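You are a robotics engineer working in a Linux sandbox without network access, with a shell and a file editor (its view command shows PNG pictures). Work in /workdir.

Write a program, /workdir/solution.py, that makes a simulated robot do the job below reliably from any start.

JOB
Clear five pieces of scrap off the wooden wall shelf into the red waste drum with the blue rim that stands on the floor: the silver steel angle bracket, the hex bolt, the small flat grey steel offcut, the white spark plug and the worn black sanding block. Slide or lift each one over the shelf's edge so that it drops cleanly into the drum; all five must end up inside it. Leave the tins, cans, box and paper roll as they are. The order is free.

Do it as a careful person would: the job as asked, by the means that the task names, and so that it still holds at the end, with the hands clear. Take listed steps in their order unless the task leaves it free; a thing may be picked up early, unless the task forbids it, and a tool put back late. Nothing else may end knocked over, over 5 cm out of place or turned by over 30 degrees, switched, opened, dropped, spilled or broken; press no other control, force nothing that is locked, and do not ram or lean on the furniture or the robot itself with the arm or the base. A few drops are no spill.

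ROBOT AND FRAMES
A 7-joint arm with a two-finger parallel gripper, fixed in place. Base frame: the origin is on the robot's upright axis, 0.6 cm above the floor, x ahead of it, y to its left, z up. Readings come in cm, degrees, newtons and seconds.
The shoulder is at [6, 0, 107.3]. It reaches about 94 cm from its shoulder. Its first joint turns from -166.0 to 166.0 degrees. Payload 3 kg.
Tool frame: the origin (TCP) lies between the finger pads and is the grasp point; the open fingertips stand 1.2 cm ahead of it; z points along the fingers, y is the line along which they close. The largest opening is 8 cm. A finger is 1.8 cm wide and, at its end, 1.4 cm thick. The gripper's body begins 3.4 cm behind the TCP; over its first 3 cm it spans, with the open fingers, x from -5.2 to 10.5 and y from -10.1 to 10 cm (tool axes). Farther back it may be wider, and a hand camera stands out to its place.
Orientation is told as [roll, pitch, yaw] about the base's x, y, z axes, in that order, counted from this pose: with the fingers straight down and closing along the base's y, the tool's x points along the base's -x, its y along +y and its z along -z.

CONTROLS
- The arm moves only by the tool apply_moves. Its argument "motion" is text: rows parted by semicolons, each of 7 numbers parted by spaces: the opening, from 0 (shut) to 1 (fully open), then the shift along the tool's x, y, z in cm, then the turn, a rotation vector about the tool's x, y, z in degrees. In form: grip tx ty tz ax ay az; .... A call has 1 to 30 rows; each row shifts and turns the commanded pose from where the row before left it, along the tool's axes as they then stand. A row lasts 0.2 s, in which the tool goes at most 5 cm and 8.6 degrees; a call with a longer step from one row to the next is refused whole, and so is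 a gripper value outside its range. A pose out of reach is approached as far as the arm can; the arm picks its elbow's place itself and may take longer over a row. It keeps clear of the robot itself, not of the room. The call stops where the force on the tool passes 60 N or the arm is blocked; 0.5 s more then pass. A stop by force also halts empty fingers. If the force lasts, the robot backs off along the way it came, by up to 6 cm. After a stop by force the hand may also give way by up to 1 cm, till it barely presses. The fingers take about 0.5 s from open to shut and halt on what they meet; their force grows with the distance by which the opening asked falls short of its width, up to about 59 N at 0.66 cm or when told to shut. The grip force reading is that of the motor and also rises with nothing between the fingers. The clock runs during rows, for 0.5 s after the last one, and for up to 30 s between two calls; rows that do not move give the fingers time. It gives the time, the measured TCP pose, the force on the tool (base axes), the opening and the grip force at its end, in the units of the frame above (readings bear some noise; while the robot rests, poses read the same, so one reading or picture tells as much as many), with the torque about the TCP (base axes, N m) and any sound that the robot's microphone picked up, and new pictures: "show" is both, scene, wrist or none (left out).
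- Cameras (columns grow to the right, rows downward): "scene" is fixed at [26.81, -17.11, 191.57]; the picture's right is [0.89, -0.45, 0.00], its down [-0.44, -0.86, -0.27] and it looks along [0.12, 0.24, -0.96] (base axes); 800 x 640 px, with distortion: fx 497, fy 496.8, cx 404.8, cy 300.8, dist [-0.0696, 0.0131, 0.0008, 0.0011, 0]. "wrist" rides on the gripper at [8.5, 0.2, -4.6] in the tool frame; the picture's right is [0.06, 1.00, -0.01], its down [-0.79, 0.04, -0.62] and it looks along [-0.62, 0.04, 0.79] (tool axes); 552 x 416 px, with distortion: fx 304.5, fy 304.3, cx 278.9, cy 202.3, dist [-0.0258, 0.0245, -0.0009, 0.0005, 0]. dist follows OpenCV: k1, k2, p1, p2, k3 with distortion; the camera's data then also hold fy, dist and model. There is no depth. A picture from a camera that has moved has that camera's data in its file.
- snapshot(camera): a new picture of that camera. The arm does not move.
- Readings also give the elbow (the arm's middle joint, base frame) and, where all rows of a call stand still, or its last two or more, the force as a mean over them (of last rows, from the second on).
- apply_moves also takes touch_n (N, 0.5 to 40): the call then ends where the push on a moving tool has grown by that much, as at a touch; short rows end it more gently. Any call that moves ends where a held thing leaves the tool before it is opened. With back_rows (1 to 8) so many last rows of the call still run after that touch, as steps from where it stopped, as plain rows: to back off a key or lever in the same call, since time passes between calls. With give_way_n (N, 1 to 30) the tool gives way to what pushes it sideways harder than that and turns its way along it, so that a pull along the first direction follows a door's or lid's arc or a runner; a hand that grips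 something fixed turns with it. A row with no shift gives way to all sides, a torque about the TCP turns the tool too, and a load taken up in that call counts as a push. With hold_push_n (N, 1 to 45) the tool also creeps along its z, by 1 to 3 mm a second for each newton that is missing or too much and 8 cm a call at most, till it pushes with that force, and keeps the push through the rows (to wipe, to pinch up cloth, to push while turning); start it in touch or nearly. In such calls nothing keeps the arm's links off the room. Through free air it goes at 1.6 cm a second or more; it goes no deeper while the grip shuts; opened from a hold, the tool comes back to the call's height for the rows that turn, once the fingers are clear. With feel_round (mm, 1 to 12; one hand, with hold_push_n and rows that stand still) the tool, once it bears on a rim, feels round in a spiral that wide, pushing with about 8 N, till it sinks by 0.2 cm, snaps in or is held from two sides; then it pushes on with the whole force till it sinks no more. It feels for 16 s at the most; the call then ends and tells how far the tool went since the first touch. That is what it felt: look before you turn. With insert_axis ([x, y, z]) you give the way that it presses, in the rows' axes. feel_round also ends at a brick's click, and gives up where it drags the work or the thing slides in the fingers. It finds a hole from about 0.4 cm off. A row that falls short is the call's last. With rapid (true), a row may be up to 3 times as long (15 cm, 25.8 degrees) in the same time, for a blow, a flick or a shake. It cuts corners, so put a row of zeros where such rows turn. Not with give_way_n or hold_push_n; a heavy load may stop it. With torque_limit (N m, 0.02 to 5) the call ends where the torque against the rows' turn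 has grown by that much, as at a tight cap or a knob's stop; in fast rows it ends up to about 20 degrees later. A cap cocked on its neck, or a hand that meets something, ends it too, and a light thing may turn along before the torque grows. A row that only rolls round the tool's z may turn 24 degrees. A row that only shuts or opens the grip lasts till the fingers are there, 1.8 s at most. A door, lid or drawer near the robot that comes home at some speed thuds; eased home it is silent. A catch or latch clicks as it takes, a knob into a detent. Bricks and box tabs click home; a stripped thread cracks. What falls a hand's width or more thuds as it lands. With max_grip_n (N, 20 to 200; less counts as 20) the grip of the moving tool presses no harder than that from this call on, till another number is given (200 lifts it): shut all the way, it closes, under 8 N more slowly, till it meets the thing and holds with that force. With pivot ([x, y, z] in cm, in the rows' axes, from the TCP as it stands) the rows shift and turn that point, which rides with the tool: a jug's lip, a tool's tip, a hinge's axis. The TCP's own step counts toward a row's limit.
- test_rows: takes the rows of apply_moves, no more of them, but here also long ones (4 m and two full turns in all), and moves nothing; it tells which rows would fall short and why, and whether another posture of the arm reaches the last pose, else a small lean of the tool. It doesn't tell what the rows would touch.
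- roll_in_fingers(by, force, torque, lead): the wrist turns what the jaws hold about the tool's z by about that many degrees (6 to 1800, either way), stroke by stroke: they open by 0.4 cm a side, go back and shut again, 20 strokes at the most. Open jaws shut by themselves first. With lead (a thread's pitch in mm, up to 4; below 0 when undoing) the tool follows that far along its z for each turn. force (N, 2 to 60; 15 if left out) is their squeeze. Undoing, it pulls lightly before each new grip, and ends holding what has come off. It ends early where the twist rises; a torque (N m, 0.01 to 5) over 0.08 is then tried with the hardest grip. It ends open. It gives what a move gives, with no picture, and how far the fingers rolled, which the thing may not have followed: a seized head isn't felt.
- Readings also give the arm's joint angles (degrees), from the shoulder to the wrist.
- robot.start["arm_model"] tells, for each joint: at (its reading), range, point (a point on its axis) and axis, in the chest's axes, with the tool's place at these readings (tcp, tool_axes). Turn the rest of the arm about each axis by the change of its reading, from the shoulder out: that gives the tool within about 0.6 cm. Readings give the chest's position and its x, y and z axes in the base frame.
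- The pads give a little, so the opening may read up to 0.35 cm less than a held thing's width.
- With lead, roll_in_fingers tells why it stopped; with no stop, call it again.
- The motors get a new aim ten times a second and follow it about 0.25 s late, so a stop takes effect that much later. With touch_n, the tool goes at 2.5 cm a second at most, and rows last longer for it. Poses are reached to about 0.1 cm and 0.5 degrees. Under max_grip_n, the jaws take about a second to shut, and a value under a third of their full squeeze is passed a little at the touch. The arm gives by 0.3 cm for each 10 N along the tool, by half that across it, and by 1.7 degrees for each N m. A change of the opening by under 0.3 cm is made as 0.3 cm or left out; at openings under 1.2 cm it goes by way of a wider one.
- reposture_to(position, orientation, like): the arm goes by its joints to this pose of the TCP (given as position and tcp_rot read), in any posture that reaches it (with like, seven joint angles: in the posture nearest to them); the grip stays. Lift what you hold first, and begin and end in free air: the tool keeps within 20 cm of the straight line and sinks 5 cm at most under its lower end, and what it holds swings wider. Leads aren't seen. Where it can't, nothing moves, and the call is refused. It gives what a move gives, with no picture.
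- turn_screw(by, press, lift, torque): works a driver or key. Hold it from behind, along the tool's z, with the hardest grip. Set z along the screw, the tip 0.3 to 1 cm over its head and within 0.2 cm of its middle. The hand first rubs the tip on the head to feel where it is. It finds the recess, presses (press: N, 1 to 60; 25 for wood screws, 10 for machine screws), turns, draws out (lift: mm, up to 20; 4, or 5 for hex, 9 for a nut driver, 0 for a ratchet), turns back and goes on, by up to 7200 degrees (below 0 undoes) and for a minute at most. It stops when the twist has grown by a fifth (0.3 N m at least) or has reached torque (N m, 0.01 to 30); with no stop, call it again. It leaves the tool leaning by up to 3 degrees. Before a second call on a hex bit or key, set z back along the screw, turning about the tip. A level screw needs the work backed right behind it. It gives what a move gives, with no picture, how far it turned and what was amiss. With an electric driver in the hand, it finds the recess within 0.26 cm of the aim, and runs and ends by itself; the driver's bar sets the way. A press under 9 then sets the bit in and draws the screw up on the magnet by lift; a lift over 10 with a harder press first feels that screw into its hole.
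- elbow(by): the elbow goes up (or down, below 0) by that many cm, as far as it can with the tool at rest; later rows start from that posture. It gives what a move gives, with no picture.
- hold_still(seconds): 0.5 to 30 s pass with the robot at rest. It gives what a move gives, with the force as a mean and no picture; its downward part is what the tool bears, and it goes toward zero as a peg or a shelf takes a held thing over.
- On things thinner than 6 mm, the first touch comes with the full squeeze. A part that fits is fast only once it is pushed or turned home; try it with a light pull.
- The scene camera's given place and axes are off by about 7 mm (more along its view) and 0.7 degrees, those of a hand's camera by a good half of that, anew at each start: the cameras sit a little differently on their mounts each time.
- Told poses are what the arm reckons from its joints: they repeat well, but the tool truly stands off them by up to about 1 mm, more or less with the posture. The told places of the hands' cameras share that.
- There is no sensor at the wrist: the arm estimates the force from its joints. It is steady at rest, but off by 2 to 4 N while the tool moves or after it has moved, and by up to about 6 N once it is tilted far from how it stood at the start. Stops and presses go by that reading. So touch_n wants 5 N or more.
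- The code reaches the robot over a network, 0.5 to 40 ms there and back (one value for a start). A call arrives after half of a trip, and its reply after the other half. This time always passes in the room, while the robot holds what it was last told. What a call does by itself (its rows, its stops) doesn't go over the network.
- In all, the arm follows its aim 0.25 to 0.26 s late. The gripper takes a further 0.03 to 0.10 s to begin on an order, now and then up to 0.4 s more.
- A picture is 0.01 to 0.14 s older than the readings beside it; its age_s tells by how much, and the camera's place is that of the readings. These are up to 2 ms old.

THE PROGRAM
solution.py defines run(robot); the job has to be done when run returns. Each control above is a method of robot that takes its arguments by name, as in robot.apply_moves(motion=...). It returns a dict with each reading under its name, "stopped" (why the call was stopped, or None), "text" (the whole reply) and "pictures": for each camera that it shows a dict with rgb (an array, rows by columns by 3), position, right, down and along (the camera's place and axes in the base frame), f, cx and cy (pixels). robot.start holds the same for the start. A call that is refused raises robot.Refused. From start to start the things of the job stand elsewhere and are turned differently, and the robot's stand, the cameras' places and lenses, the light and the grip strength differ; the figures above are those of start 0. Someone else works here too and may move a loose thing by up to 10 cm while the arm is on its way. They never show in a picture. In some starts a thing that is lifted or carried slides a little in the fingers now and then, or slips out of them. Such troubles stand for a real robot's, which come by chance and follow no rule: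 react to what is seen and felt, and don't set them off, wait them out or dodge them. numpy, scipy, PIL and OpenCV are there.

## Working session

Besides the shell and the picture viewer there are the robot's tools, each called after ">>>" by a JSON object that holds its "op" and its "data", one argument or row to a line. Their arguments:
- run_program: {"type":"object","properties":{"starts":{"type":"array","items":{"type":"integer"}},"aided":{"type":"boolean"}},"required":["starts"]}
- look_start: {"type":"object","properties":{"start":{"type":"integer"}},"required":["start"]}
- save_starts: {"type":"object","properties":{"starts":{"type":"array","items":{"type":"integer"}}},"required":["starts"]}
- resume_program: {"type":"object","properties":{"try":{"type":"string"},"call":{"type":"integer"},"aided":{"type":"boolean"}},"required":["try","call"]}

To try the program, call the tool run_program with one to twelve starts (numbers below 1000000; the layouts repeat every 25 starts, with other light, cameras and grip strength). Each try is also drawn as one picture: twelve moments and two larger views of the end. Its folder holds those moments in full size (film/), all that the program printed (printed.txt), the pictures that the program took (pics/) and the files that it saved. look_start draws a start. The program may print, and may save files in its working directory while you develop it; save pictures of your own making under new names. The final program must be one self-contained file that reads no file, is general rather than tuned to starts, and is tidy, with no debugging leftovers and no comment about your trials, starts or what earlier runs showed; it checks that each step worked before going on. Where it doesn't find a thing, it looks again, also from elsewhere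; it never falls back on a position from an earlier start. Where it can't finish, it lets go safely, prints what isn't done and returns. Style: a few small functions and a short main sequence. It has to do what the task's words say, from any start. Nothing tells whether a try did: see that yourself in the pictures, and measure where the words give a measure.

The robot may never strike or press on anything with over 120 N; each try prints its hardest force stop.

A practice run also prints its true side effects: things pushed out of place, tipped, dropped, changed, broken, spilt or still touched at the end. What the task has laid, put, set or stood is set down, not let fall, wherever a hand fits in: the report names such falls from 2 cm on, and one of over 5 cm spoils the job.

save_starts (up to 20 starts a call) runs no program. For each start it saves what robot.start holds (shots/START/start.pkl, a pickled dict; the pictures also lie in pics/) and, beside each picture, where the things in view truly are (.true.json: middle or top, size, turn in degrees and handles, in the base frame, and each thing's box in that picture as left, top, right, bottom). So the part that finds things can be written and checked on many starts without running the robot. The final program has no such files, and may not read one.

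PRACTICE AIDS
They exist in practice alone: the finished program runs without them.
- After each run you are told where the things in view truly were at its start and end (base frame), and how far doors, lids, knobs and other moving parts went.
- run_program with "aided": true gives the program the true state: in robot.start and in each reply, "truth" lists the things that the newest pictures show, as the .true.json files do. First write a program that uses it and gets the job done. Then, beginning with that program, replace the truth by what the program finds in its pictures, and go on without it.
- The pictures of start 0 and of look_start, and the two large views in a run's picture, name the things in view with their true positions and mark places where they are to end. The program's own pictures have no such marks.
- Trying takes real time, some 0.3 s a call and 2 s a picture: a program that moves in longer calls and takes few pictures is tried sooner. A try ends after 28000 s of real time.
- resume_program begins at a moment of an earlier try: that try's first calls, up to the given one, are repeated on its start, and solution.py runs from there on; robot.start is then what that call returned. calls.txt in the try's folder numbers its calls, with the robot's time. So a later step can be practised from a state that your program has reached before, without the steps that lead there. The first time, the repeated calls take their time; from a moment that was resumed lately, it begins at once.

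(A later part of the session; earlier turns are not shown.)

```bash
cd /workdir/dev && cat g_hand.py h_main.py z_debug.py
```

```text
# ---------------------------------------------------------------- moving and looking

# Where the hand's camera stands, what it looks at, and what is up for it, in the shelf's frame.
INWARD = (0, 1, 0)
MIDDLE_STATIONS = [((55, -18, 30), (75, 15, 0), UP), ((85, -12, 40), (62, 14, 0), UP)]
OUTER_STATIONS = [((45, -12, 38), (28, 14, 0), INWARD), ((16, -14, 32), (36, 15, 0), UP),
                  ((90, -18, 28), (108, 14, 0), UP), ((118, -12, 34), (102, 14, 0), INWARD),
                  ((95, -30, 35), (105, -20, -35), INWARD)]
SPARE_STATIONS = [((u, 6, 42), (u, 22, 0), INWARD) for u in (105, 80, 55, 30)] + [((70, -30, 25), (95, -20, -35), UP)]


class Hand:
    """The robot as the rest of the program uses it."""

    def __init__(self, robot):
        self.robot, self.arm, self.reading = robot, Arm(robot.start), robot.start
        self.opening, self.thuds = 8.0, 0

    @property
    def position(self):
        return np.array(self.reading["position"], float)

    @property
    def gap(self):
        return self.reading["finger_gap"]

    @property
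    def posture(self):
        p, R = pose_of(self.reading)
        return self.arm.solve(p[None], R[None], self.reading["joint angles"])[0][0]

    def call(self, control, **arguments):
        """Whether the call ran to its end."""
        try:
            self.reading = control(**arguments)
        except self.robot.Refused:
            return False
        self.thuds += "thud" in str(self.reading.get("heard"))
        return not self.reading["stopped"]

    def send(self, steps, **options):
        rows = (" ".join(f"{x:.4f}" for x in (self.opening / 8, *step)) for step in steps)
        return self.call(self.robot.apply_moves, motion=";".join(rows), **options)

    def move(self, point, axes=None, step=1.0, **options):
        """Go straight to the point by step cm a row, turning the tool to the axes; False if it doesn't get there."""
        p, R = pose_of(self.reading)
        twist = Rotation.from_matrix(R.T @ (R if axes is None else axes)).as_rotvec(degrees=True)
        count = int(min(max(np.linalg.norm(point - p) / step, np.linalg.norm(twist) / 4), 29)) + 1
        shifts = Rotation.from_rotvec(-np.outer(range(count), twist) / count, degrees=True).apply((point - p) @ R)
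        return self.send(np.c_[shifts, np.tile(twist, (count, 1))] / count, **options) and np.linalg.norm(self.position - point) < 1

    def travel(self, postures):
        """Go through the postures by the joints; False if the arm is stopped or what it holds is gone."""
        if postures is None:
            return False
        laden = self.holds()
        for q, p, R in zip(postures, *self.arm.tool(np.array(postures))):
            angles = Rotation.from_matrix(R @ FINGERS_DOWN).as_euler("xyz", degrees=True)
            arrived = self.call(self.robot.reposture_to, position=p.tolist(), orientation=angles.tolist(), like=q.tolist())
            if not arrived or laden != self.holds():
                return False
        return True

    def grip(self, opening):
        self.opening = opening
        self.send(np.zeros((3, 6)))

    def holds(self):
        return self.opening == 0 and self.gap > 0.15

    def views(self):
        balls = self.arm.balls(self.posture[None], self.arm.hand(self.gap))[0]
        return [View(camera, picture, balls) for camera, picture in self.reading["pictures"].items()]

    def look(self, show="both"):
        self.send(np.zeros((2, 6)), show=show)
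        return self.views()


def view_from(hand, room, station, show):
    """Pictures from a station, drawn in towards the robot as far as need be; none if the arm can't get there."""
    eye, target, upward = station
    eyes = placed(np.linspace(eye, (70, -15, 42), 20), room.shelf)
    along = unit(placed(target, room.shelf) - eyes)
    right = unit(np.cross(turn("z", room.shelf[3]) @ upward, along))
    R = np.stack([right, np.cross(along, right), along], -1) @ hand.arm.lens_axes
    q, there = hand.arm.postures(eyes - R @ hand.arm.lens, R)
    router = Router(room, hand.arm, [hand.gap])
    there &= router.spare(q) > 1.5
    return hand.look(show) if there.any() and hand.travel(router.way(hand.posture, q[there.argmax()])) else []


def tour(hand, room, stations, shows=("wrist", "both")):
    return [view for station, show in zip(stations, itertools.cycle(shows)) for view in view_from(hand, room, station, show)]


def locate_shelf(hand):
    """The shelf's rough pose in the scene camera, with the arm drawn aside if it hides too much; None if it doesn't show."""
    views = [view for view in hand.views() if view.camera == "scene"]
    for swing, enough in ((0, 0.5), (35, 0.5), (-70, 0.35)):
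        if swing:
            hand.move(turn("z", bearing(hand.position) + swing) @ [36, 0, 126], step=3, touch_n=15)
            views += hand.look("scene")
        score, shelf = rough_shelf(views)
        if score > enough:
            return shelf
    return None


def survey(hand):
    """Look the room over from well above the shelf; None if the shelf or the drum isn't found."""
    room = Room(locate_shelf(hand))
    if room.shelf is None:
        return None
    hand.move(hand.position + UP * max(0, room.shelf[2] + 31 - hand.position[2]), step=2, show="both")
    views = hand.views() + tour(hand, room, MIDDLE_STATIONS)
    room.shelf = rough_shelf(views)[1]
    for stations in (OUTER_STATIONS, SPARE_STATIONS):
        views += tour(hand, room, stations)
        room.learn(views)
        if room.drum is not None and not room.missing and {ROLL, *STANDING} <= set(room.things):
            break
    room.surveyed = True
    return None if room.drum is None else room


def seek(hand, room):
    """Look for the missing pieces from ever more stations, the nearest first."""
    here, views = local(hand.position, room.shelf), []
    stations = sorted(MIDDLE_STATIONS + OUTER_STATIONS[:-1] + SPARE_STATIONS[:-1], key=lambda station: abs(station[1][0] - here[0]))
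    while room.missing and stations:
        views += tour(hand, room, [stations.pop(0), stations.pop(0)], ["wrist"])
        if views:
            room.refresh(views)
            room.find(views, room.missing, 50)


# ---------------------------------------------------------------- the job

def apart(actions, p, R):
    """How far the tool has to go and turn from the pose to each of the actions, in cm."""
    turns = Rotation.from_matrix(R.T @ np.array([action.R for action in actions])).magnitude()
    return np.linalg.norm([action.p for action in actions] - p, axis=1) + 12 * turns


def choose(hand, room, actions, tried, limit):
    """The best action that the arm can carry out, rather one close at hand, rather none like those tried; or None."""
    if not actions:
        return None
    cost = np.array([action.cost for action in actions])
    for weight, old in tried:
        alike = np.array([(action.name, action.kind) == (old.name, old.kind) for action in actions])
        cost += weight * alike * (1 + 2 * np.exp(-apart(actions, old.p, old.R) / 6))
    p, R = pose_of(hand.reading)
    away = apart(actions, p + HOVER * R[:, 2], R)
    order = np.argsort(cost + np.minimum(away / 8, 1.5) + away / 200)[:1500]
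    fine = within_reach(room, hand.arm, np.array([actions[k].p for k in order]), np.array([actions[k].R for k in order]))
    return next(filter(None, (approach(room, hand.arm, actions[k]) for k in order[fine & (cost[order] < limit)][:300])), None)


def next_action(hand, room, tried):
    """An easy grasp if there is one; else the best of the harder grasps and of the slides that make them easier."""
    takes = [action for name in room.pieces for action in grasps(room, hand.arm, name)]
    return (choose(hand, room, takes, tried, 3.5)
            or choose(hand, room, takes + [action for name in room.pieces for action in slides(room, hand.arm, name)], tried, 30))


def is_ready(hand, action):
    p, R = pose_of(hand.reading)
    return apart([action], p + action.p - action.hover, R)[0] < 4.5


def get_ready(hand, room, action):
    """Bring the hand over the piece and look at it from there."""
    arrived = hand.travel(Router(room, hand.arm, [hand.gap, action.gap]).way(hand.posture, action.posture))
    if arrived:
        hand.grip(action.gap)
    room.refresh(hand.look(), action.name if arrived else None)
    return arrived


def come_down(hand, room, action):
    """Bring the fingers to the action's place, by touch if they are to bear there; False if they meet something sooner."""
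    bears = action.kind == DRAG or action.p[2] + lowest_tip(action.R[None])[0, 2] < room.shelf[2] + 0.3
    hand.opening = action.gap
    if not all(hand.move(point, action.R, 0.5, touch_n=10) for point in (action.hover, action.above, action.p + UP * 0.5 * bears)):
        return False
    if bears:
        hand.move(action.p - UP * 0.6, action.R, 0.1, touch_n=6)
    return True


def back_out(hand, action):
    hand.grip(action.gap)
    if hand.position[2] < action.above[2]:
        hand.move(action.above)
    hand.move(action.hover)


def slide(hand, room, action):
    """Draw the piece out to where it is easier to take; True if it came along."""
    before = room.things[action.name]
    if come_down(hand, room, action):
        if action.kind == DRAG:
            hand.move(hand.position - UP * 0.3)
        hand.move(hand.position + action.shift, step=0.5, touch_n=20)
        gone = (hand.position - action.p) * [1, 1, 0]
        room.things[action.name] = before + np.r_[gone, 0]
        end = action._replace(p=action.p + gone, above=action.above + gone, hover=action.above + gone, shift=np.zeros(3))
        back_out(hand, approach(room, hand.arm, end) or end)
    else:
        back_out(hand, action)
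    room.refresh(hand.look(), action.name)
    return np.linalg.norm((room.things.get(action.name, before) - before)[:2]) > np.linalg.norm(action.shift) / 3


def pick_up(hand, room, action):
    """Whether the piece is in the fingers and off the shelf."""
    if not come_down(hand, room, action):
        return False
    hand.grip(0)
    return action.width / 2 < hand.gap < action.gap - 0.3 and hand.move(action.above) and hand.holds()


def carry(hand, room, action, plan):
    """Bring the held piece into the drum and let go there; it is set back on the shelf if no way gets it there."""
    lifted = hand.posture
    for _ in range(3):
        if plan and hand.travel(plan[0]) and room.drum_stays(hand.look()):
            gate = hand.position
            hand.move(plan[1], touch_n=12)
            hand.grip(8)
            hand.move(gate, step=3)
        if not hand.holds():
            hand.grip(action.gap)
            return
        plan = plan_carry(room, hand.arm, action, hand.posture)
    if any(hand.travel(Router(room, hand.arm, [action.width], action).way(hand.posture, lifted)) for _ in range(3)):
        hand.move(action.p, touch_n=6)
        back_out(hand, action)


def discard(hand, room, action):
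    """Take the piece and drop it into the drum; True if it was heard to land there, else it counts as missing."""
    plan = plan_carry(room, hand.arm, action, hand.arm.solve(action.above[None], action.R[None], hand.posture)[0][0])
    if plan is None:
        return False
    thuds = hand.thuds
    if pick_up(hand, room, action):
        carry(hand, room, action, plan)
    else:
        back_out(hand, action)
    del room.things[action.name]
    landed = hand.thuds > thuds and not hand.holds() and over_drum(room, hand.position)
    if landed:
        room.left.remove(piece_of(action.name))
    return landed


def clear_shelf(hand, room):
    tried, given_up = [], room.missing
    for _ in range(70):
        if room.missing != given_up:
            seek(hand, room)
            given_up = room.missing
        action = next_action(hand, room, tried)
        if action is None or hand.holds():
            return
        step = get_ready if not is_ready(hand, action) else discard if action.kind == TAKE else slide
        if not step(hand, room, action):
            tried.append((1.2, action))
        elif step is slide:
            tried.append((0.2, action))


def run(robot):
    hand = Hand(robot)
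    room = survey(hand)
    if room is None:
        print("Not done: the shelf or the drum was not found, so nothing was touched.")
        return
    clear_shelf(hand, room)
    view_from(hand, room, MIDDLE_STATIONS[1], "none")
    if room.left:
        print("Not done: not known to be in the drum:", ", ".join(room.left))


# ---- development only
import pickle, time, traceback
np.set_printoptions(suppress=True, precision=2, linewidth=200)
_print=print; _out=open('debug.txt','w')
def print(*a):
    _print(*a,file=_out,flush=True)
    if not str(a[0]).startswith((' c','STEP','WAY','ROOM','REFRESH')): _print(*a)
_NM={'steel bracket':BRACKET,'hex bolt':BOLT,'steel offcut':OFFCUT,'spark plug':PLUG,'sanding block':BLOCK}
_D={'log':[],'n':0,'room':None,'truth':{},'rooms':[]}
class _Spy:
    def __init__(s,robot): s.r=robot; s.start=robot.start; s.Refused=robot.Refused; _D['log'].append(robot.start)
    def __getattr__(s,k):
        def f(**kw):
            try: r=getattr(s.r,k)(**kw)
            except s.Refused as e: print('REFUSED',k,e); raise
            for l in r['text'].split('\n'):
                if 'leant' in l or 'left the tool' in l or 'blocked' in l or 'short' in l: print('! c%d'%(_D['n']+1),l[:90])
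            _D['n']+=1; r['call']=(k,kw); _D['log'].append(r)
            for t in r.get('truth') or []: _D['truth'][_NM.get(t['name'],t['name'])]=t
            if 'position' in r:
                p=np.array(r['position']); p=p if _D['room'] is None else local(p,_D['room'].shelf)
                print(' c%d t%.1f rows%d'%(_D['n'],r['t'],kw.get('motion','').count(';')+1),{a:b for a,b in kw.items() if a not in('motion','like','position','orientation')} or ('' if k=='apply_moves' else k),p,'F',r['contact_force'],'gap',r['finger_gap'],r['gripper_force'],(r['stopped'] or '').split('; the commanded')[0].replace('the force on the tool changed by as much as was asked','TOUCH'),[ (a,r[a]) for a in r if 'sound' in a or 'heard' in a] or '')
            return r
        return f
def _draw(v,room):
    im=v.rgb[:,:,::-1].copy()
    for parts,pose in [(SHAPES[n],p) for n,p in room.things.items()]+[(SHELF,room.shelf)]+([([upright(room.drum[3],0)],[*room.drum[:3],0])] if room.drum is not None else []):
        for part in parts:
            P=placed(part,pose)
            if ((P-v.origin)@v.axes[2]).min()>1: cv2.polylines(im,[cv2.convexHull((v.pixels(P)*16).astype(np.int32))],True,(0,255,0),1,cv2.LINE_AA,4)
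    return im
def _wrap(owner,name,after):
    f=getattr(owner,name) if not isinstance(owner,dict) else owner[name]
    def g(*a,**k):
        t=time.process_time(); r=f(*a,**k); after(r,time.process_time()-t,*a); return r
    if isinstance(owner,dict): owner[name]=g
    else: setattr(owner,name,g)
def _room(r,t,room,views,*a):
    _D['room']=room; print('ROOM t%.0f'%t,room.shelf,'drum',None if room.drum is None else (local(room.drum[:3],room.shelf),round(room.drum[3],1)),{n:tuple(local(p[:3],room.shelf)[:2].round(1).tolist()) for n,p in room.things.items()}); _D['was']=dict(room.things)
    _D['rooms'].append((_D['n'],pickle.dumps(room.__dict__)))
def _refresh(r,t,room,views,*a):
    o=[]
    for n in set(room.things)|set(_D['was']):
        p,w=room.things.get(n),_D['was'].get(n)
        if p is None: o.append(n+' gone')
        elif w is None or np.abs(p-w).max()>1e-6:
            T=_D['truth'].get(n.split(',')[0])
            o.append('%s d=%s agree %.2f'%(n,'new' if w is None else (p-w)[[0,1,3]],room.agreement(views,n,p))+(' err %s'%(p[:2]-T['centre'][:2]) if T else ''))
    print('REFRESH t%.1f'%t,o); _D['was']=dict(room.things); _D['rooms'].append((_D['n'],pickle.dumps(room.__dict__)))
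    for v in views:
        if v.camera=='wrist': cv2.imwrite('fit_%03d.jpg'%_D['n'],_draw(v,room))
def _step(r,t,hand,room,*a):
    if r is None: print('STEP none t%.1f'%t); return
    a=r; z=np.array([0,0,0,room.shelf[3]])
    print('STEP t%.1f'%t,a.kind,a.name,'cost %.1f'%a.cost,'at',local(a.p,room.things[a.name]).round(1),'z',local(a.R[:,2],z)[:2],'cam %.0f'%bearing(local(a.R[:,0],z)),'gap %.1f'%a.gap,'spare %.1f'%room_for_hand(room,a.name,carried(hand.arm.hand(a.gap),a.p[None],a.R[None]))[0],'' if a.kind==TAKE else 'SHIFT %s'%local(a.shift,z)[:2])
def _way(r,t,ro,start,end):
    if r is None: print('WAY none t%.1f'%t); return
    W=[start,*r]; q=np.vstack([np.linspace(a,b,30) for a,b in zip(W,W[1:])]); p,R=ro.arm.tool(q); o=''
    if ro.load is not None: P=p+R@ro.load; d=np.linalg.norm(np.diff(P,axis=0),axis=1); o='hazard %.0f of %.0f cm'%(d@hazard(ro.room,P[1:]),d.sum())
    print('WAY t%.1f'%t,[tuple(x) for x in local(ro.arm.tool(np.array(W))[0],ro.room.shelf).round().astype(int).tolist()],'spare %.1f'%ro.spare(q).min(),o)
_wrap(Router,'way',_way)
_wrap(Room,'learn',_room); _wrap(Room,'refresh',_refresh); _wrap(globals(),'next_action',_step)
def _drum(r,t,views,shelf,known=None):
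    if known is not None:
        print('REFRESH drum',None if r is None else (r-known)[:2])
        if r is not None and np.linalg.norm(r-known)>2.5: print('! drum moved',(r-known)[:2])
        for v in views:
            if v.camera=='wrist': cv2.imwrite('fit_%03d.jpg'%_D['n'],_draw(v,_D['room']))
_wrap(globals(),'find_drum',_drum)
def _seek(r,t,hand,room): print('! seek ended c%d'%_D['n'],{n:tuple(local(room.things[n][:3],room.shelf)[:2].round(1).tolist()) for n in room.pieces},'missing',room.missing); _D['was']=dict(room.things); _D['rooms'].append((_D['n'],pickle.dumps(room.__dict__)))
_wrap(globals(),'seek',_seek)
for _k in ('get_ready','discard','slide'): _wrap(globals(),_k,lambda r,t,h,room,a,_k=_k: r or print('! failed c%d'%_D['n'],_k,a.kind,a.name))
_run=run
def run(robot):
    try: _run(_Spy(robot))
    except Exception: print(traceback.format_exc())
    for r in _D['log']:
        for c in (r.get('pictures') or {}).values(): c['rgb']=cv2.imencode('.png',c['rgb'])[1]
    pickle.dump((_D['log'],_D['rooms']),open('log2.pkl','wb'))
```

```bash
cd /workdir/dev && cat e_route.py
```

```text
# ---------------------------------------------------------------- keeping clear, and finding ways

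# Space to keep out of, in the shelf's frame: the wall, what hangs on it, what stands beside the shelf.
WALL = slab((-60, 200), (SHELF_DEPTH, 60), (-90, 120))
FIXTURES = [WALL, slab((-60, 200), (29, 60), (21, 120)), slab((-60, 200), (19, 60), (46, 120)),
            slab((97, 114), (21.5, 60), (26, 50)), slab((133, 200), (17, 60), (-90, 120)),
            slab((143, 200), (-80, 60), (-90, 120)), slab((-60, 35), (-80, 0), (-90, -6))]
# Where things may stand as long as the shelf has not been looked over.
UNSEEN = [slab((-25, 155), (-2, 40), (-3, 27)), slab((100, 155), (10, 40), (0, 73)), slab((-60, 200), (-99, 40), (-90, 0))]
# In the base frame: the robot's stand, its shoulder, and the height of the scene camera.
OWN_SPACE = [slab((-21, 17), (-13, 23), (0, 75)), slab((-2, 14), (-9, 9), (0, 110)), slab((-99, 120), (-99, 120), (174, 200))]
# How far a degree of each joint moves the hand, in cm.
STRIDE = np.array([1.0, 0.9, 0.7, 0.7, 0.35, 0.4, 0.2])


def solid(corners, pose, margin, rounded=False):
    """An upright box with rounded sides: (pose of its middle, half sizes, radius, distance to keep)."""
    half = np.ptp(corners, axis=0) / 2
    radius = half[0] * rounded
    return np.r_[placed(corners.min(0) + half, pose), pose[3]], half - [radius, radius, 0], radius, margin


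def solids(room, names, margin):
    return [solid(part, room.things[name], margin + 0.5 * (name == ROLL), is_round(SHAPES[name]))
            for name in names if name in room.things for part in SHAPES[name]]


def furniture(room):
    """All that must not be touched at all."""
    result = solids(room, [*STANDING, ROLL], 0.2) + [solid(box, np.zeros(4), 0) for box in OWN_SPACE]
    result += [solid(box, room.shelf, 0.2) for box in FIXTURES + ([] if room.surveyed else UNSEEN)]
    if room.drum is not None:
        x, y, height, radius = room.drum
        stave = slab((radius - 2, radius), (-radius / 5, radius / 5), (0, height))
        result += [solid(stave, [x, y, 0, yaw], 0.7) for yaw in np.arange(0, 360, 22.5)]
    return result


def everything(room, held=None):
    return furniture(room) + solids(room, set(room.pieces) - {held}, 0.2) + [solid(SHELF[0], room.shelf, 0.2)]


def clearance(balls, obstacles):
    """For each set of balls, the least room to spare towards the obstacles (up to 6 cm); negative if they don't fit."""
    least = np.full(balls.shape[:-1], 6, np.float32)
    px, py, pz, size = np.ascontiguousarray(np.moveaxis(balls, -1, 0), np.float32)
    bounds = slab(*[((axis - size).min(), (axis + size).max()) for axis in (px, py, pz)])
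    for pose, half, radius, margin in obstacles:
        corners = local(bounds, pose)
        if (np.maximum(corners.min(0), -corners.max(0)) - half).max() < radius + 6:
            cx, cy, cz, hx, hy, hz, radius, margin, c, s = np.float32([*pose[:3], *half, radius, margin, *turn("z", pose[3])[:2, 0]])
            x, y, z = np.abs((px - cx) * c + (py - cy) * s) - hx, np.abs((py - cy) * c - (px - cx) * s) - hy, np.abs(pz - cz) - hz
            least = np.minimum(least, corner_distance(corner_distance(x, y) - radius, z) - size - margin)
    return least.min(-1).astype(float)


def corner_distance(x, y):
    """Signed distance to the quarter plane of negative x and y."""
    return np.sqrt(np.maximum(x, 0) ** 2 + np.maximum(y, 0) ** 2) + np.minimum(np.maximum(x, y), 0)


def tightness(spare):
    return np.where(spare > 0, 3.5 * np.exp(-np.abs(spare) / 2) / (np.abs(spare) + 0.3), np.inf)


def piece_balls(name, pose):
    """The piece as small balls."""
    points = np.vstack([a + share * (b - a) for share in (0, 1, 0.2, 0.4, 0.6, 0.8)
                        for part in SHAPES[name] for a, b in itertools.combinations(part, 2)])
    points = points[np.unique(np.round(points / np.ptp(points, axis=0) * [5, 2, 1.2]), axis=0, return_index=True)[1]]
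    return np.c_[placed(points, pose), np.full(len(points), 0.2)]


def hazard(room, points):
    """How likely a thing that falls from these points ends neither on the shelf nor in the drum."""
    u, v, w = local(points, room.shelf).T
    inside = np.minimum(v, np.minimum(u, SHELF_LENGTH - u))
    off_shelf = np.where(w > 0, np.clip(1 - inside / (4 + w.clip(0) / 3), 0, 1) + w / 80, 1)
    off_drum = (np.linalg.norm(points[:, :2] - room.drum[:2], axis=1) - room.drum[3] + 6) / 5
    return np.minimum(off_shelf, off_drum).clip(0, 1)


def over_drum(room, point):
    _, v, w = local(point, room.shelf)
    return (v < -5 or w < 0) and np.linalg.norm(point[:2] - room.drum[:2]) < room.drum[3] - 2


class Router:
    """Finds ways of straight legs in joint space for the hand at the given gaps, empty or with a grasp's piece."""

    def __init__(self, room, arm, gaps, grasp=None):
        self.room, self.arm, self.obstacles = room, arm, everything(room, grasp and grasp.name)
        self.balls = np.unique(np.vstack([arm.hand(gap) for gap in gaps]), axis=0)
        self.load, self.start, self.slack = None, None, 0
        if grasp:
            piece = piece_balls(grasp.name, room.things[grasp.name])
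            piece[:, :3] = (piece[:, :3] - grasp.p) @ grasp.R
            self.balls, self.load = np.vstack([self.balls, piece]), piece[:, :3].mean(0)

    def spare(self, q):
        return clearance(self.arm.balls(q, self.balls), self.obstacles)

    def toll(self, q):
        """The cost of a centimetre at these postures. A way may begin too close to something."""
        slack = self.slack * np.exp(-np.linalg.norm((q - self.start) * STRIDE, axis=1) / 15)
        cost = np.where(self.arm.unwound(q, 7), 1, np.inf) + 5 * tightness((self.spare(q) + slack) / 1.1)
        if self.load is not None:
            p, R = self.arm.tool(q)
            cost += 15 * hazard(self.room, p + R @ self.load)
        return cost

    def legs(self, a, b):
        """The costs of going straight from the postures a to the postures b, and of halting there."""
        length = np.linalg.norm((b - a) * STRIDE, axis=1)
        q = np.linspace(a, b, int(length.max() / 1.5) + 3).reshape(-1, 7)
        p, toll = self.arm.tool(q)[0].reshape(-1, len(length), 3), self.toll(q).reshape(-1, len(length))
        dips = p[:, :, 2].min(0) < p[[0, -1], :, 2].min(0) - 3
        strays = np.linalg.norm(p - np.linspace(p[0], p[-1], len(p)), axis=2).max(0) > 14
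        return np.where(dips | strays, np.inf, (length + 0.1) * toll.mean(0) + 4 * toll[-1])

    def scatter(self, start, end, count):
        """Postures about the two ends and all over the space between them."""
        q = start + RANDOM.uniform(-0.5, 1.5, (count, 1)).clip(0, 1) * (end - start)
        p, R = self.arm.tool(q)
        u = local(p, self.room.shelf)[:, 0]
        spots = p + RANDOM.normal(size=p.shape) * RANDOM.choice([2, 5, 12], (count, 1))
        spots[::2] = placed(RANDOM.uniform([u.min() - 12, -28, 3], [u.max() + 12, 14, 42], spots[::2].shape), self.room.shelf)
        q[:, [0, 6]] += (bearing(spots) - bearing(p))[:, None]
        return self.arm.solve(spots, R, q, 6)[0]

    def chain(self, start, end, count):
        """The cheapest chain of short, free legs through scattered postures, or None."""
        q = np.vstack([start, end, self.scatter(start, end, count)])
        toll = self.toll(q)
        free = np.isfinite(toll)
        if not free[:2].all() or free.sum() < 20:
            return None
        q, toll = q[free], toll[free]
        apart, near = KDTree(q * STRIDE).query(q * STRIDE, 16)
        graph = csr_matrix(((apart * (toll[:, None] + toll[near]) / 2 + 0.01).ravel(), near.ravel(), np.arange(0, near.size + 1, 16)))
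        graph = graph.maximum(graph.T)
        for _ in range(40):
            before, path = dijkstra(graph, indices=1, return_predecessors=True)[1], np.array([0])
            while before[path[-1]] >= 0:
                path = np.append(path, before[path[-1]])
            if len(path) == 1:
                break
            blocked = np.flatnonzero(self.legs(q[path[:-1]], q[path[1:]]) == np.inf)
            if not len(blocked):
                return q[path]
            graph[path[blocked], path[blocked + 1]] = graph[path[blocked + 1], path[blocked]] = np.inf
        return None

    def straighten(self, q):
        """The chain without the corners that it is better off without."""
        costs, chains = [0], [[0]]
        for k in range(1, len(q)):
            total = costs + self.legs(q[:k], q[k])
            costs.append(total.min())
            chains.append(chains[total.argmin() if total.min() < np.inf else -1] + [k])
        return q[chains[-1]]

    def polish(self, q):
        """The chain with a corner more in each leg, and each corner moved to where it serves best."""
        q = np.vstack([np.stack([q[:-1], (q[:-1] + q[1:]) / 2], 1).reshape(-1, 7), q[-1]])
        for spread, k in itertools.product((6, 4, 2), range(1, len(q) - 1)):
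            shifts, twists = RANDOM.normal(size=(2, 40, 3)) * np.linspace(0, spread, 40)[:, None]
            p, R = self.arm.tool(q[k:k + 1])
            trials = self.arm.solve(p + shifts, Rotation.from_rotvec(twists, degrees=True).as_matrix() @ R, q[k], 3)[0]
            q[k] = trials[np.argmin(self.legs(q[k - 1], trials) + self.legs(trials, q[k + 1]))]
        return q

    def way(self, start, end):
        """The postures to go through, or None."""
        self.start, self.slack = start, max(0, 0.2 - self.spare(start[None])[0])
        for count in (3000, 9000):
            q = self.chain(start, end, count)
            if q is not None:
                for _ in range(0 if self.load is None else 2):
                    q = self.polish(self.straighten(q))
                return list(self.straighten(q)[1:])
        return None
```

```bash
cd /workdir/dev && cat f_plan.py
```

```text
# ---------------------------------------------------------------- what to do with a piece

TAKE, DRAG, PUSH = "take", "drag", "push"
HOVER = 5.5
Action = collections.namedtuple("Action", "cost name kind p R gap width shift hover above posture", defaults=[None] * 3)
# Where a piece may be held: x along it, height of the fingertips, turn of the jaws, width, cost.
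HOLDS = {
    BLOCK: [(x, z, 0, 6.7, abs(x) / 3 + z / 3) for x in (0, -1.5, 1.5, -3, 3, -4.4, 4.4) for z in (0.6, 1.4)],
    BRACKET: [(x, 0, 0, 4.4, 0.3 + abs(x - 1.7) / 3) for x in (-5.8, -4.5, -3, -1, 1, 3)]
    + [(6.8, 2, 0, 4.4, 1.5), (6.8, 2.6, 90, 0.4, 0.5)],
    PLUG: [(1.05, 0, 0, 1.8, 0), (-1.2, 0, 0, 1.1, 0.6), (-2.5, 0, 0, 1.1, 1.2), (3.3, 0, 0, 1.2, 1)],
    BOLT: [(-0.5, 0, 0, 1.2, 0), (-1.3, 0, 0, 1.2, 0.8)],
    OFFCUT: [(x, 0, 0, 2.0, abs(x + 0.3)) for x in (-1.6, -0.3, 1)],
    BLOCK + ", on its side": [(x, 3.6, 0, 3.4, abs(x) / 3) for x in (0, -2, 2, -4, 4)],
    BRACKET + ", on its left": [(x, 2, 0, 0.4, abs(x - 1.7) / 3) for x in (-5.8, -3, -1, 1.7, 4)],
    BRACKET + ", on its right": [(x, 2, 0, 0.4, abs(x - 1.7) / 3) for x in (-5.8, -3, -1, 1.7, 4)],
    BRACKET + ", on its end": [(0, 11, 90, 0.4, 0), (0, 11, 0, 4.4, 1)],
    BRACKET + ", upside down": [(x, 1 + x / 3, 0, 4.4, abs(x - 1.7) / 3) for x in (-3, -1, 1.7, 4)],
    BOLT + ", on its head": [(0, 1.6, across, 1.2, 0) for across in range(0, 180, 30)],
}
SKEWS = {BLOCK: (0, -7, 7), BRACKET: (0, -10, 10), PLUG: (0, -15, 15, -30, 30), BOLT: (0, -20, 20), OFFCUT: (0, -12, 12, -24, 24)}
# Where a fingertip may bear on a piece to drag it, or stand beside it to push it.
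SPOTS = {
    (BLOCK, DRAG): grid((0, -2.5, 2.5, -4.6, 4.6), (0, -1.8, 1.8), (3.4,)),
    (BLOCK, PUSH): np.vstack([grid((-8.3, 8.3), (0, -2, 2), (1.5,)), grid((0, -2, 2), (-5.5, 5.5), (1.5,))]),
    (BRACKET, DRAG): grid((-6, -4, -1, 2, 4.5), (0,), (0.4,)),
    (PLUG, DRAG): np.array([(1.05, 0, 1.6), (-1, 0, 1.25), (-2.5, 0, 1.15)]),
    (BOLT, DRAG): np.array([(-0.8, 0, 1.4)]),
    (OFFCUT, DRAG): grid((-1.7, -0.2, 1.4), (-0.3, 0, 0.3), (0.3,)),
}


def lowest_tip(R, offset=0.0):
    """Where the lower fingertip, offset cm from the tool's axis, bears on a level top; counted from the TCP."""
    corners = slab((-0.9, 0.9), (-0.7, 0.7), (1.2,)) @ R.mT - offset * np.sign(R[:, 2:, 1:2]) * R[:, None, :, 1]
    weights = np.exp(-corners[..., 2:] / 0.4)
    return np.c_[(corners[..., :2] * weights).sum(1) / weights.sum(1), corners[..., 2].min(1)]


def room_for_hand(room, name, balls, at_piece=False):
    """Room to spare for the hand at work on the named piece, which only the fingertips may touch; negative if there is none."""
    fits = clearance(balls, solids(room, set(room.pieces) - {name}, 0.3)) > 0
    fits &= clearance(balls[:, FINGER_BALLS:], [solid(SHELF[0], room.shelf, 0.4)]) > 0
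    if at_piece:
        fits &= clearance(balls[:, FINGER_BALLS:], solids(room, [name], 0.2)) > 0
        fits &= clearance(balls[:, :FINGER_BALLS] + [0, 0, 0.4, 0], solids(room, [name], 0)) > 0
    return np.where(fits, clearance(balls, furniture(room)), -5)


def within_reach(room, arm, p, R):
    """Whether the arm gets the tool to these poses with its forearm and elbow clear."""
    q, there = arm.postures(p, R)
    return there & (clearance(arm.balls(q, np.zeros((0, 4))), everything(room)) > 0.5)


def grasps(room, arm, name):
    """The ways to take the piece where it lies."""
    pose, found = room.things[name], []
    for (across, width), holds in itertools.groupby(HOLDS[name], lambda hold: hold[2:4]):
        holds = np.array(list(holds))
        for skew in SKEWS[piece_of(name)]:
            gap = min(8, (width + 1.8 * np.sin(np.radians(abs(skew)))) / np.cos(np.radians(skew)) + 1.8)
            index, flip, lean = grid(range(len(holds)), (0, 180), np.arange(-35, 57, 7)).T
            x, z, _, _, cost = holds[index.astype(int)].T
            R = turn("yz", np.c_[lean, pose[3] + across + skew + flip]) @ FINGERS_DOWN
            p = placed(np.c_[x, 0 * x, z], pose) - lowest_tip(R) * [0.5, 0.5, 1]
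            spare = room_for_hand(room, name, carried(arm.hand(gap), p, R), at_piece=True)
            cost = cost + abs(skew) / 15 + (lean / 35) ** 2 + tightness(spare)
            found += [Action(cost[k], name, TAKE, p[k], R[k], gap, width, np.zeros(3)) for k in np.flatnonzero(cost < np.inf)]
    return found


def better_places(room, arm, name):
    """Straight shifts that bring the piece to where it is easier to take, as (cost, shift): the best of each heading."""
    pose, found = room.things[name], {}
    others = solids(room, set(room.things) - {name}, 0.5) + [solid(WALL, room.shelf, 0)]
    piece = piece_balls(name, pose)
    for heading, length in grid(np.arange(-210, 31, 20), (3, 6, 10, 15)):
        shift = placed([length, 0, 0], [0, 0, 0, room.shelf[3] + heading])
        spare = clearance(piece + np.linspace(0, 1, 12)[:, None, None] * np.r_[shift, 0], others)
        u, v, _ = local(pose[:3] + shift, room.shelf)
        if spare.min() >= min(0, spare[0] - 0.05) and 4 < u < SHELF_LENGTH - 4 and v > 3 + np.ptp(np.vstack(SHAPES[name])[:, 0]) / 5:
            room.things[name] = pose + np.r_[shift, 0]
            ease = min([action.cost for action in grasps(room, arm, name)] + [8 + v / 5 - spare[-1] / 2])
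            room.things[name] = pose
            cost = ease + length / 12 + np.exp(-spare[1:]).mean() + np.exp(-spare[-1] / 3)
            if cost < min([np.inf] + [other for (way, _), (other, _) in found.items() if way == heading]):
                found[heading, length] = cost, shift
    return sorted(found.values(), key=first)[:14]


def finger_poses(room, arm, name, kind, gap):
    """Costs, room to spare, spots and tool poses for a fingertip on or beside the piece, bred from random ones."""
    spots = placed(RANDOM.choice(SPOTS[name, kind], 6000), room.things[name])
    angles = RANDOM.uniform([-24, -32, 0], [24, 62, 360], spots.shape)
    for spread in (6, 4, 2, 1, None):
        R = turn("xyz", angles) @ FINGERS_DOWN
        p = spots - lowest_tip(R, gap / 2 + (0.7 if gap or kind == DRAG else 0))
        spare = room_for_hand(room, name, carried(arm.hand(gap), p, R), at_piece=True)
        cost = 1.5 + gap / 8 + (angles[:, 1] / 45) ** 2 + np.abs(angles[:, 0]) / 20
        best = np.argsort(cost + np.where(spare > 0, tightness(spare), 12 - 10 * spare))[:1200]
        best = best[within_reach(room, arm, p[best], R[best])][:250]
        if spread is None or not len(best):
            return cost[best], spare[best], spots[best], p[best], R[best]
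        offspring = np.tile(best, 4)
        spots, angles = spots[offspring], angles[offspring]
        spots[-len(best):] = placed(RANDOM.choice(SPOTS[name, kind], len(best)), room.things[name])
        angles[len(best):] += RANDOM.normal(0, spread, (3 * len(best), 3))


def slides(room, arm, name):
    """The ways to draw the piece out with the shut fingers, or with one finger of the open hand."""
    pose, places, found = room.things[name], better_places(room, arm, name), []
    for kind, gap in itertools.product([kind for piece, kind in SPOTS if piece == name], (0, 8)):
        cost, spare, spots, p, R = finger_poses(room, arm, name, kind, gap)
        balls = carried(arm.hand(gap), p, R)
        for ease, shift in places if len(p) else []:
            along = [room_for_hand(room, name, balls + np.r_[shift * share, 0]) for share in np.linspace(0.1, 1, 10)]
            ahead, aside, _ = local(pose[:3] - spots, [0, 0, 0, bearing(shift)]).T
            lever = np.abs(aside) / 4 if kind == DRAG else np.where(ahead > 2 * np.abs(aside), np.abs(aside) / 2, np.inf)
            total = cost + ease + lever + tightness(np.min([spare, *along], axis=0)) + ((name, kind) == (BLOCK, DRAG))
            found += [Action(total[k], name, kind, p[k], R[k], gap, None, shift) for k in np.flatnonzero(total < np.inf)]
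    return found


def approach(room, arm, action):
    """The action with the two points through which the hand comes in and the posture at the first; None if it can't."""
    balls, obstacles = arm.hand(action.gap), everything(room)
    back, front, across = -action.R[:, 2], turn("z", room.shelf[3]) @ [0, -1, 0], action.R[:, 1] * [1, 1, 0]
    ways = np.array([back, UP, back + UP, back + front / 2, UP + front / 2, UP + front, UP + 2 * front])
    outer, inner = (way / way[:, 2:] for way in (ways, ways - np.outer(ways @ across, across)))
    beside = np.vstack(SHAPES[action.name])
    beside = beside[np.linalg.norm(placed(beside, room.things[action.name]) - action.p, axis=1) < 7]
    rise = np.clip(room.shelf[2] + beside[:, 2].max(initial=0) + 2 - action.p[2], 1, 4.5)
    aboves = np.repeat(action.p + inner * rise, len(outer), 0)
    hovers = aboves + np.tile(outer * (HOVER - rise), (len(inner), 1))
    points = np.concatenate([np.linspace(aboves, action.p, 3, endpoint=False), np.linspace(hovers, aboves, 4, endpoint=False)])
    spare = clearance(carried(balls, points.reshape(-1, 3), action.R[None]), furniture(room) + solids(room, set(room.pieces) - {action.name}, 0.1))
    cost = tightness(spare).reshape(len(points), -1).mean(0) + np.linalg.norm(hovers - action.p - HOVER * back, axis=1) / 20
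    cost += tightness(clearance(carried(balls, hovers, action.R[None]), obstacles)) / 2
    hover, above = hovers[cost.argmin()], aboves[cost.argmin()]
    p, R = np.array([hover, action.p, action.p + action.shift]), np.array([action.R] * 3)
    if cost.min() < np.inf and within_reach(room, arm, p, R).all():
        return action._replace(hover=hover, above=above, posture=arm.postures(p, R)[0][0])
    return None


def releases(router):
    """Ways down into the drum, as (cost, posture above it, point at which to let go); the deeper, the cheaper."""
    room, arm = router.room, router.arm
    count, heights = 400, np.arange(16, -24, -3.0)
    spread = RANDOM.uniform(0, 1, (count, 1))
    tilt = Rotation.from_rotvec(RANDOM.normal(size=(count, 3)) * [20, 20, 0] * spread, degrees=True).as_matrix()
    R = tilt @ turn("z", RANDOM.uniform(0, 360, (count, 1))) @ FINGERS_DOWN
    entry = room.drum[:3] + RANDOM.normal(size=(count, 3)) * [8, 8, 0] * spread
    p = entry[:, None] + R[:, None, :, 2] / R[:, None, 2:, 2] * heights[:, None]
    p, R = p.reshape(-1, 3), np.repeat(R, len(heights), 0)
    q, there = arm.postures(p, R)
    spare = np.minimum.accumulate(np.where(there, router.spare(q) - 1, -1).reshape(count, -1), axis=1)
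    piece = p + R @ router.load
    risk = hazard(room, piece).reshape(count, -1)
    cost = piece[:, 2].reshape(count, -1) / 3 + tightness(spare) + 10 * risk[:, :1] + np.where(risk > 0, np.inf, 0)
    q, p = q.reshape(count, -1, 7), p.reshape(count, -1, 3)
    return [(cost[k].min(), q[k, 0], p[k, cost[k].argmin()]) for k in range(count) if cost[k].min() < np.inf]


def plan_carry(room, arm, grasp, start):
    """The way from the posture to above the drum, and the point at which to let go; None if there is none."""
    router = Router(room, arm, [grasp.width], grasp)
    for _, gate, point in sorted(releases(router), key=lambda option: option[0] + abs(option[1][6] - start[6]) / 150)[:3]:
        if way := router.way(start, gate):
            return way, point
    return None
```

```bash
cd /workdir/dev && cat mk.sh ed.py rp.py crops.py ev.py t12.py t13.py t14.py; ls ../runs | tail -30; ls rooms
```

```text
cd /workdir/dev; cat [a-h]_*.py > core.py
if [ "$1" = final ]; then cp core.py ../solution.py; else cat core.py z_debug.py > ../solution.py; fi
def sub(f,a,b):
    s=open(f).read(); assert s.count(a)==1,(f,a,s.count(a)); open(f,'w').write(s.replace(a,b))
def tail(f,a,b):
    s=open(f).read(); assert s.count(a)==1,(f,a); open(f,'w').write(s[:s.index(a)]+b)
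def between(f,a,z,b):
    s=open(f).read(); assert s.count(a)==1,(f,a); i=s.index(a); j=s.index(z,i+1); open(f,'w').write(s[:i]+b+s[j:])
from core import *
import pickle,time
np.set_printoptions(suppress=True,precision=2,linewidth=200)
class Fake:
    def __init__(s,st): s.start=st
def replay(d,n):
    """hand and room as they were after call n"""
    log,rooms=pickle.load(open(f'/workdir/runs/{d}/log2.pkl','rb'))
    for r in log:
        for c in (r.get('pictures') or {}).values(): c['rgb']=cv2.imdecode(c['rgb'],1)
    hand=Hand(Fake(log[0])); hand.reading=log[n]
    room=Room.__new__(Room); R=[r for k,r in rooms if k<=n]
    if R: room.__dict__.update(pickle.loads(R[-1]))
    return hand,room,log
import sys,cv2,numpy as np
I=[]
for a in sys.argv[1:]:
    d,n=a.split(':'); im=cv2.imread(f'/workdir/runs/{d}/fit_{int(n):03d}.jpg'); cv2.putText(im,a,(5,20),0,.6,(0,255,255),2); I.append(im)
n=min(3,len(I)) if len(I)!=4 else 2
while len(I)%n: I.append(I[0]*0)
cv2.imwrite('/workdir/pics/sheet.png',np.vstack([np.hstack(I[i:i+n]) for i in range(0,len(I),n)]))
# RUN:N:name -> picture, evidence for wrist and scene
from rp import *
import sys
rows=[]
for a in sys.argv[1:]:
    d,n,name=a.split(':'); n=int(n); name=[k for k in SHAPES if k.endswith(name)][0]
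    hand,room,log=replay(d,n-1); hand.reading=log[n]; views=room.prepare(hand.views()); I=[]
    for v,e in room.evidence(views,name):
        if v.camera!='wrist': print('scene',cover([(v,e)],SHAPES[name],room.things[name])); continue
        print(a,cover([(v,e)],SHAPES[name],room.things[name]),room.levels['wrist'],wood_levels([v],room.shelf),list(room.pieces))
        for im in (v.rgb[:,:,::-1].copy(),cv2.cvtColor((v.grey*127+128).astype(np.uint8),cv2.COLOR_GRAY2BGR),cv2.cvtColor((e*127+128).astype(np.uint8),cv2.COLOR_GRAY2BGR)):
            for part in SHAPES[name]: cv2.polylines(im,[cv2.convexHull((v.corners(placed(part,room.things[name]))*16).astype(np.int32))],True,(0,255,0),1,cv2.LINE_AA,4)
            I.append(im)
    rows.append(np.hstack(I))
cv2.imwrite('../pics/sheet.png',cv2.resize(np.vstack(rows),None,fx=.7,fy=.7,interpolation=cv2.INTER_AREA))
# offline survey test on all logged surveys -> rooms/S.pkl
from rp import *
import glob,sys,os
from t5 import compare,draw
def surveys():
    for f in sorted(glob.glob('../runs/00[45]*/log.pkl')):
        if 'start33' not in f: yield f.split('/')[2],f
    seen=set()
    for f in sorted(glob.glob('../runs/*/log2.pkl'))[::-1]:
        d=f.split('/')[2]
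        if d[4:] not in seen: seen.add(d[4:]); yield d,f
def get(d,f):
    if f.endswith('log.pkl'):
        log=pickle.load(open(f,'rb')); hand=Hand(Fake(log[0]))
    else: hand,_,log=replay(d,0)
    views=[]; T={t['name']:t for t in log[0].get('truth') or []}
    for k,r in enumerate([r for r in log[1:] if r.get('pictures')][:7]):
        hand.reading=r; views+=[v for v in hand.views() if v.camera=='wrist' or not f.endswith('log.pkl') or k in(0,5)]
        T.update({t['name']:t for t in r.get('truth') or []})
    return hand,views,T
if __name__=='__main__':
  os.makedirs('rooms',exist_ok=True)
  for d,f in surveys():
    if len(sys.argv)>1 and not any(d.startswith(a) or d.endswith('start'+a) for a in sys.argv[1:]): continue
    hand,views,T=get(d,f)
    if not T: continue
    room=Room(None); t=time.time(); room.learn(views)
    print(d,'t%.0f'%(time.time()-t),compare(room,T),'| agree',' '.join('%s %.2f'%(n[-4:],a) for n,p in room.things.items() if (a:=room.agreement(views,n,p))<.65),flush=True)
    hand.robot=None; hand.reading={k:v for k,v in hand.reading.items() if k!='pictures'}
    pickle.dump((hand,room,T),open(f'rooms/{d[9:]}.pkl','wb'))
import sys,pickle,time
from core import *
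import core
np.set_printoptions(suppress=True, precision=2, linewidth=200)
def hz(ro,W):
    q=np.vstack([np.linspace(a,b,30) for a,b in zip(W,W[1:])]); p,R=ro.arm.tool(q); P=p+R@ro.load; d=np.linalg.norm(np.diff(P,axis=0),axis=1)
    u,v,w=local(P[1:],ro.room.shelf).T; fl=(v<0)&(np.linalg.norm(P[1:,:2]-ro.room.drum[:2],axis=1)>ro.room.drum[3]-2)
    return 'hz %.0f floor %.0f of %.0f spare %.1f'%(d@hazard(ro.room,P[1:]),d@fl,d.sum(),clearance(ro.arm.balls(q,ro.balls),furniture(ro.room)).min())
for S in sys.argv[1:]:
    hand,room,T=pickle.load(open(f'rooms/{S}.pkl','rb')); room.surveyed=True
    print('== start',S,'drum',local(room.drum[:3],room.shelf),room.drum[3].round(1))
    for name in room.pieces:
        g=grasps(room,hand.arm,name)
        a=choose(hand,room,g,[],30)
        s='%-14s at %s n=%d '%(name,local(room.things[name][:3],room.shelf)[:2],len(g))
        if a:
            s+='take %.1f'%a.cost; t3=time.process_time()
            q=hand.arm.solve(a.above[None],a.R[None],a.posture)[0][0]
            pl=plan_carry(room,hand.arm,a,q); t4=time.process_time()
            s+=' carry %s z %s t=%.1f %s'%(pl and len(pl[0]),pl and round(pl[1][2]-room.drum[2]),t4-t3,pl and hz(Router(room,hand.arm,[a.width],a),[q,*pl[0]]))
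        if not a or a.cost>3.5:
            t=time.process_time(); sl=slides(room,hand.arm,name); f=choose(hand,room,sl,[],30)
            s+=' | slides %d %s'%(len(sl), f and '%s %.1f %d'%(f.kind,f.cost,f.gap))
        print(s,flush=True)
# false positives / true positives for seek with pairs of stations
from t12 import *
import core
for d,f in surveys():
    if len(sys.argv)>1 and not any(d.endswith('start'+a) for a in sys.argv[1:]): continue
    hand,views,T=get(d,f)
    _,room,_=pickle.load(open(f'rooms/{d[9:]}.pkl','rb')); room.prepare(views)
    W=[v for v in views if v.camera=='wrist']; o=[]
    for vs in (W,views):
        best=(-1,''); true=[]
        for name in SHAPES:
            if piece_of(name) in SCRAP and 'left' not in name and 'upside' not in name:
                if name in SCRAP: true.append(round(cover(room.evidence(vs,name),SHAPES[name],room.things[name])))
                real=piece_of(name); pose=room.things.pop(real); 
                core.SHAPES=dict(SHAPES,x=SHAPES[real]); room.things['x']=pose
                sc,p=search(room.evidence(vs,name),SHAPES[name],room.shelf); a=room.agreement(vs,name,p)
                if a>.3: best=max(best,(round(sc),name,round(a,2),None if p is None else local(p[:3],room.shelf)[:2].round().tolist()),key=first)
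                room.things[real]=room.things.pop('x')
        o+=[best,min(true)]
    print(d,o,flush=True)
013_start9
014_start9
015_start9
016_start9
017_start9
018_start9
019_start9
020_start9
021_start5
022_start3
023_start12
023_start3
023_start5
023_start8
024_start0
024_start1
024_start10
024_start12
024_start13
024_start14
024_start6
024_start9
025_start11
025_start13
025_start15
025_start16
025_start17
025_start2
025_start4
025_start7
1.pkl
10.pkl
11.pkl
12.pkl
13.pkl
14.pkl
15.pkl
17.pkl
2.pkl
25.pkl
3.pkl
37.pkl
4.pkl
5.pkl
6.pkl
7.pkl
8.pkl
9.pkl
```

```bash
cd /workdir/dev && python ev.py 025_start2:148:bolt 025_start17:30:bolt 025_start16:95:offcut 2>&1 | tail; grep -n "STEP\|REFRESH\|seek" ../runs/025_start17/debug.txt | head -20
```

```text
scene 0.0
025_start2:148:bolt -1107.284423828125 (np.float32(0.05889503), np.float32(0.7480793)) (np.float32(0.51633286), np.float32(0.74249536)) ['steel offcut', 'hex bolt']
scene 0.0
025_start17:30:bolt 1320.806884765625 (np.float32(0.19388622), np.float32(0.8157449)) (np.float32(0.59190905), np.float32(0.86042285)) ['sanding block', 'angle bracket', 'steel offcut', 'spark plug', 'hex bolt']
scene 0.0
025_start16:95:offcut 1436.37841796875 (np.float32(0.17789894), np.float32(0.9349942)) (np.float32(0.42332155), np.float32(0.83641535)) ['spark plug', 'angle bracket', 'steel offcut']
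33:STEP t0.2 take steel offcut cost 0.0 at [-0.3 -0.   1.2] z [0. 0.] cam 174 gap 3.8 spare 6.0 
38:REFRESH t0.2 ['steel offcut d=[ 5.79  1.2  -2.49] agree 0.98 err [0.16 0.02]']
39:STEP t0.2 take steel offcut cost 0.0 at [-0.3 -0.   1.2] z [0. 0.] cam 172 gap 3.8 spare 5.8 
44:REFRESH t0.2 ['steel offcut d=[-5.45  7.76 16.89] agree 0.99 err [-5.28  7.79]']
45:STEP t0.2 take steel offcut cost 0.0 at [-0.3  0.   1.2] z [0. 0.] cam -171 gap 3.8 spare 6.0 
50:REFRESH t0.1 ['steel offcut gone']
58:REFRESH t0.1 []
59:! seek ended c38 {'sanding block': (40.2, 21.5), 'angle bracket': (123.0, 11.5), 'spark plug': (77.1, 12.7), 'hex bolt': (98.1, 7.9), 'steel offcut': (108.6, 8.1)} missing []
60:STEP t0.2 take steel offcut cost 0.0 at [-0.3  0.   1.2] z [0. 0.] cam 172 gap 3.8 spare 5.9 
67:REFRESH t0.2 ['steel offcut d=[-5.42  7.83 16.95] agree 1.00 err [-5.22  7.87]']
68:STEP t0.2 take steel offcut cost 0.0 at [-0.3 -0.   1.2] z [0. 0.] cam -171 gap 3.8 spare 6.0 
74:REFRESH t0.1 ['steel offcut gone']
82:REFRESH t0.1 []
83:! seek ended c52 {'sanding block': (40.2, 21.5), 'angle bracket': (123.0, 11.5), 'spark plug': (77.1, 12.7), 'hex bolt': (98.1, 7.9), 'steel offcut': (108.6, 8.1)} missing []
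84:STEP t0.2 take steel offcut cost 0.0 at [-0.3  0.   1.2] z [0. 0.] cam 172 gap 3.8 spare 5.8 
91:REFRESH t0.2 ['steel offcut d=[-5.41  7.82 17.58] agree 0.99 err [-5.24  7.87]']
92:STEP t0.2 take steel offcut cost 0.0 at [-0.3  0.   1.2] z [0. 0.] cam -171 gap 3.8 spare 6.0 
98:REFRESH t0.1 ['steel offcut gone']
106:REFRESH t0.1 []
107:! seek ended c66 {'sanding block': (40.2, 21.5), 'angle bracket': (123.0, 11.5), 'spark plug': (77.1, 12.7), 'hex bolt': (98.1, 7.9), 'steel offcut': (108.6, 8.1)} missing []
```

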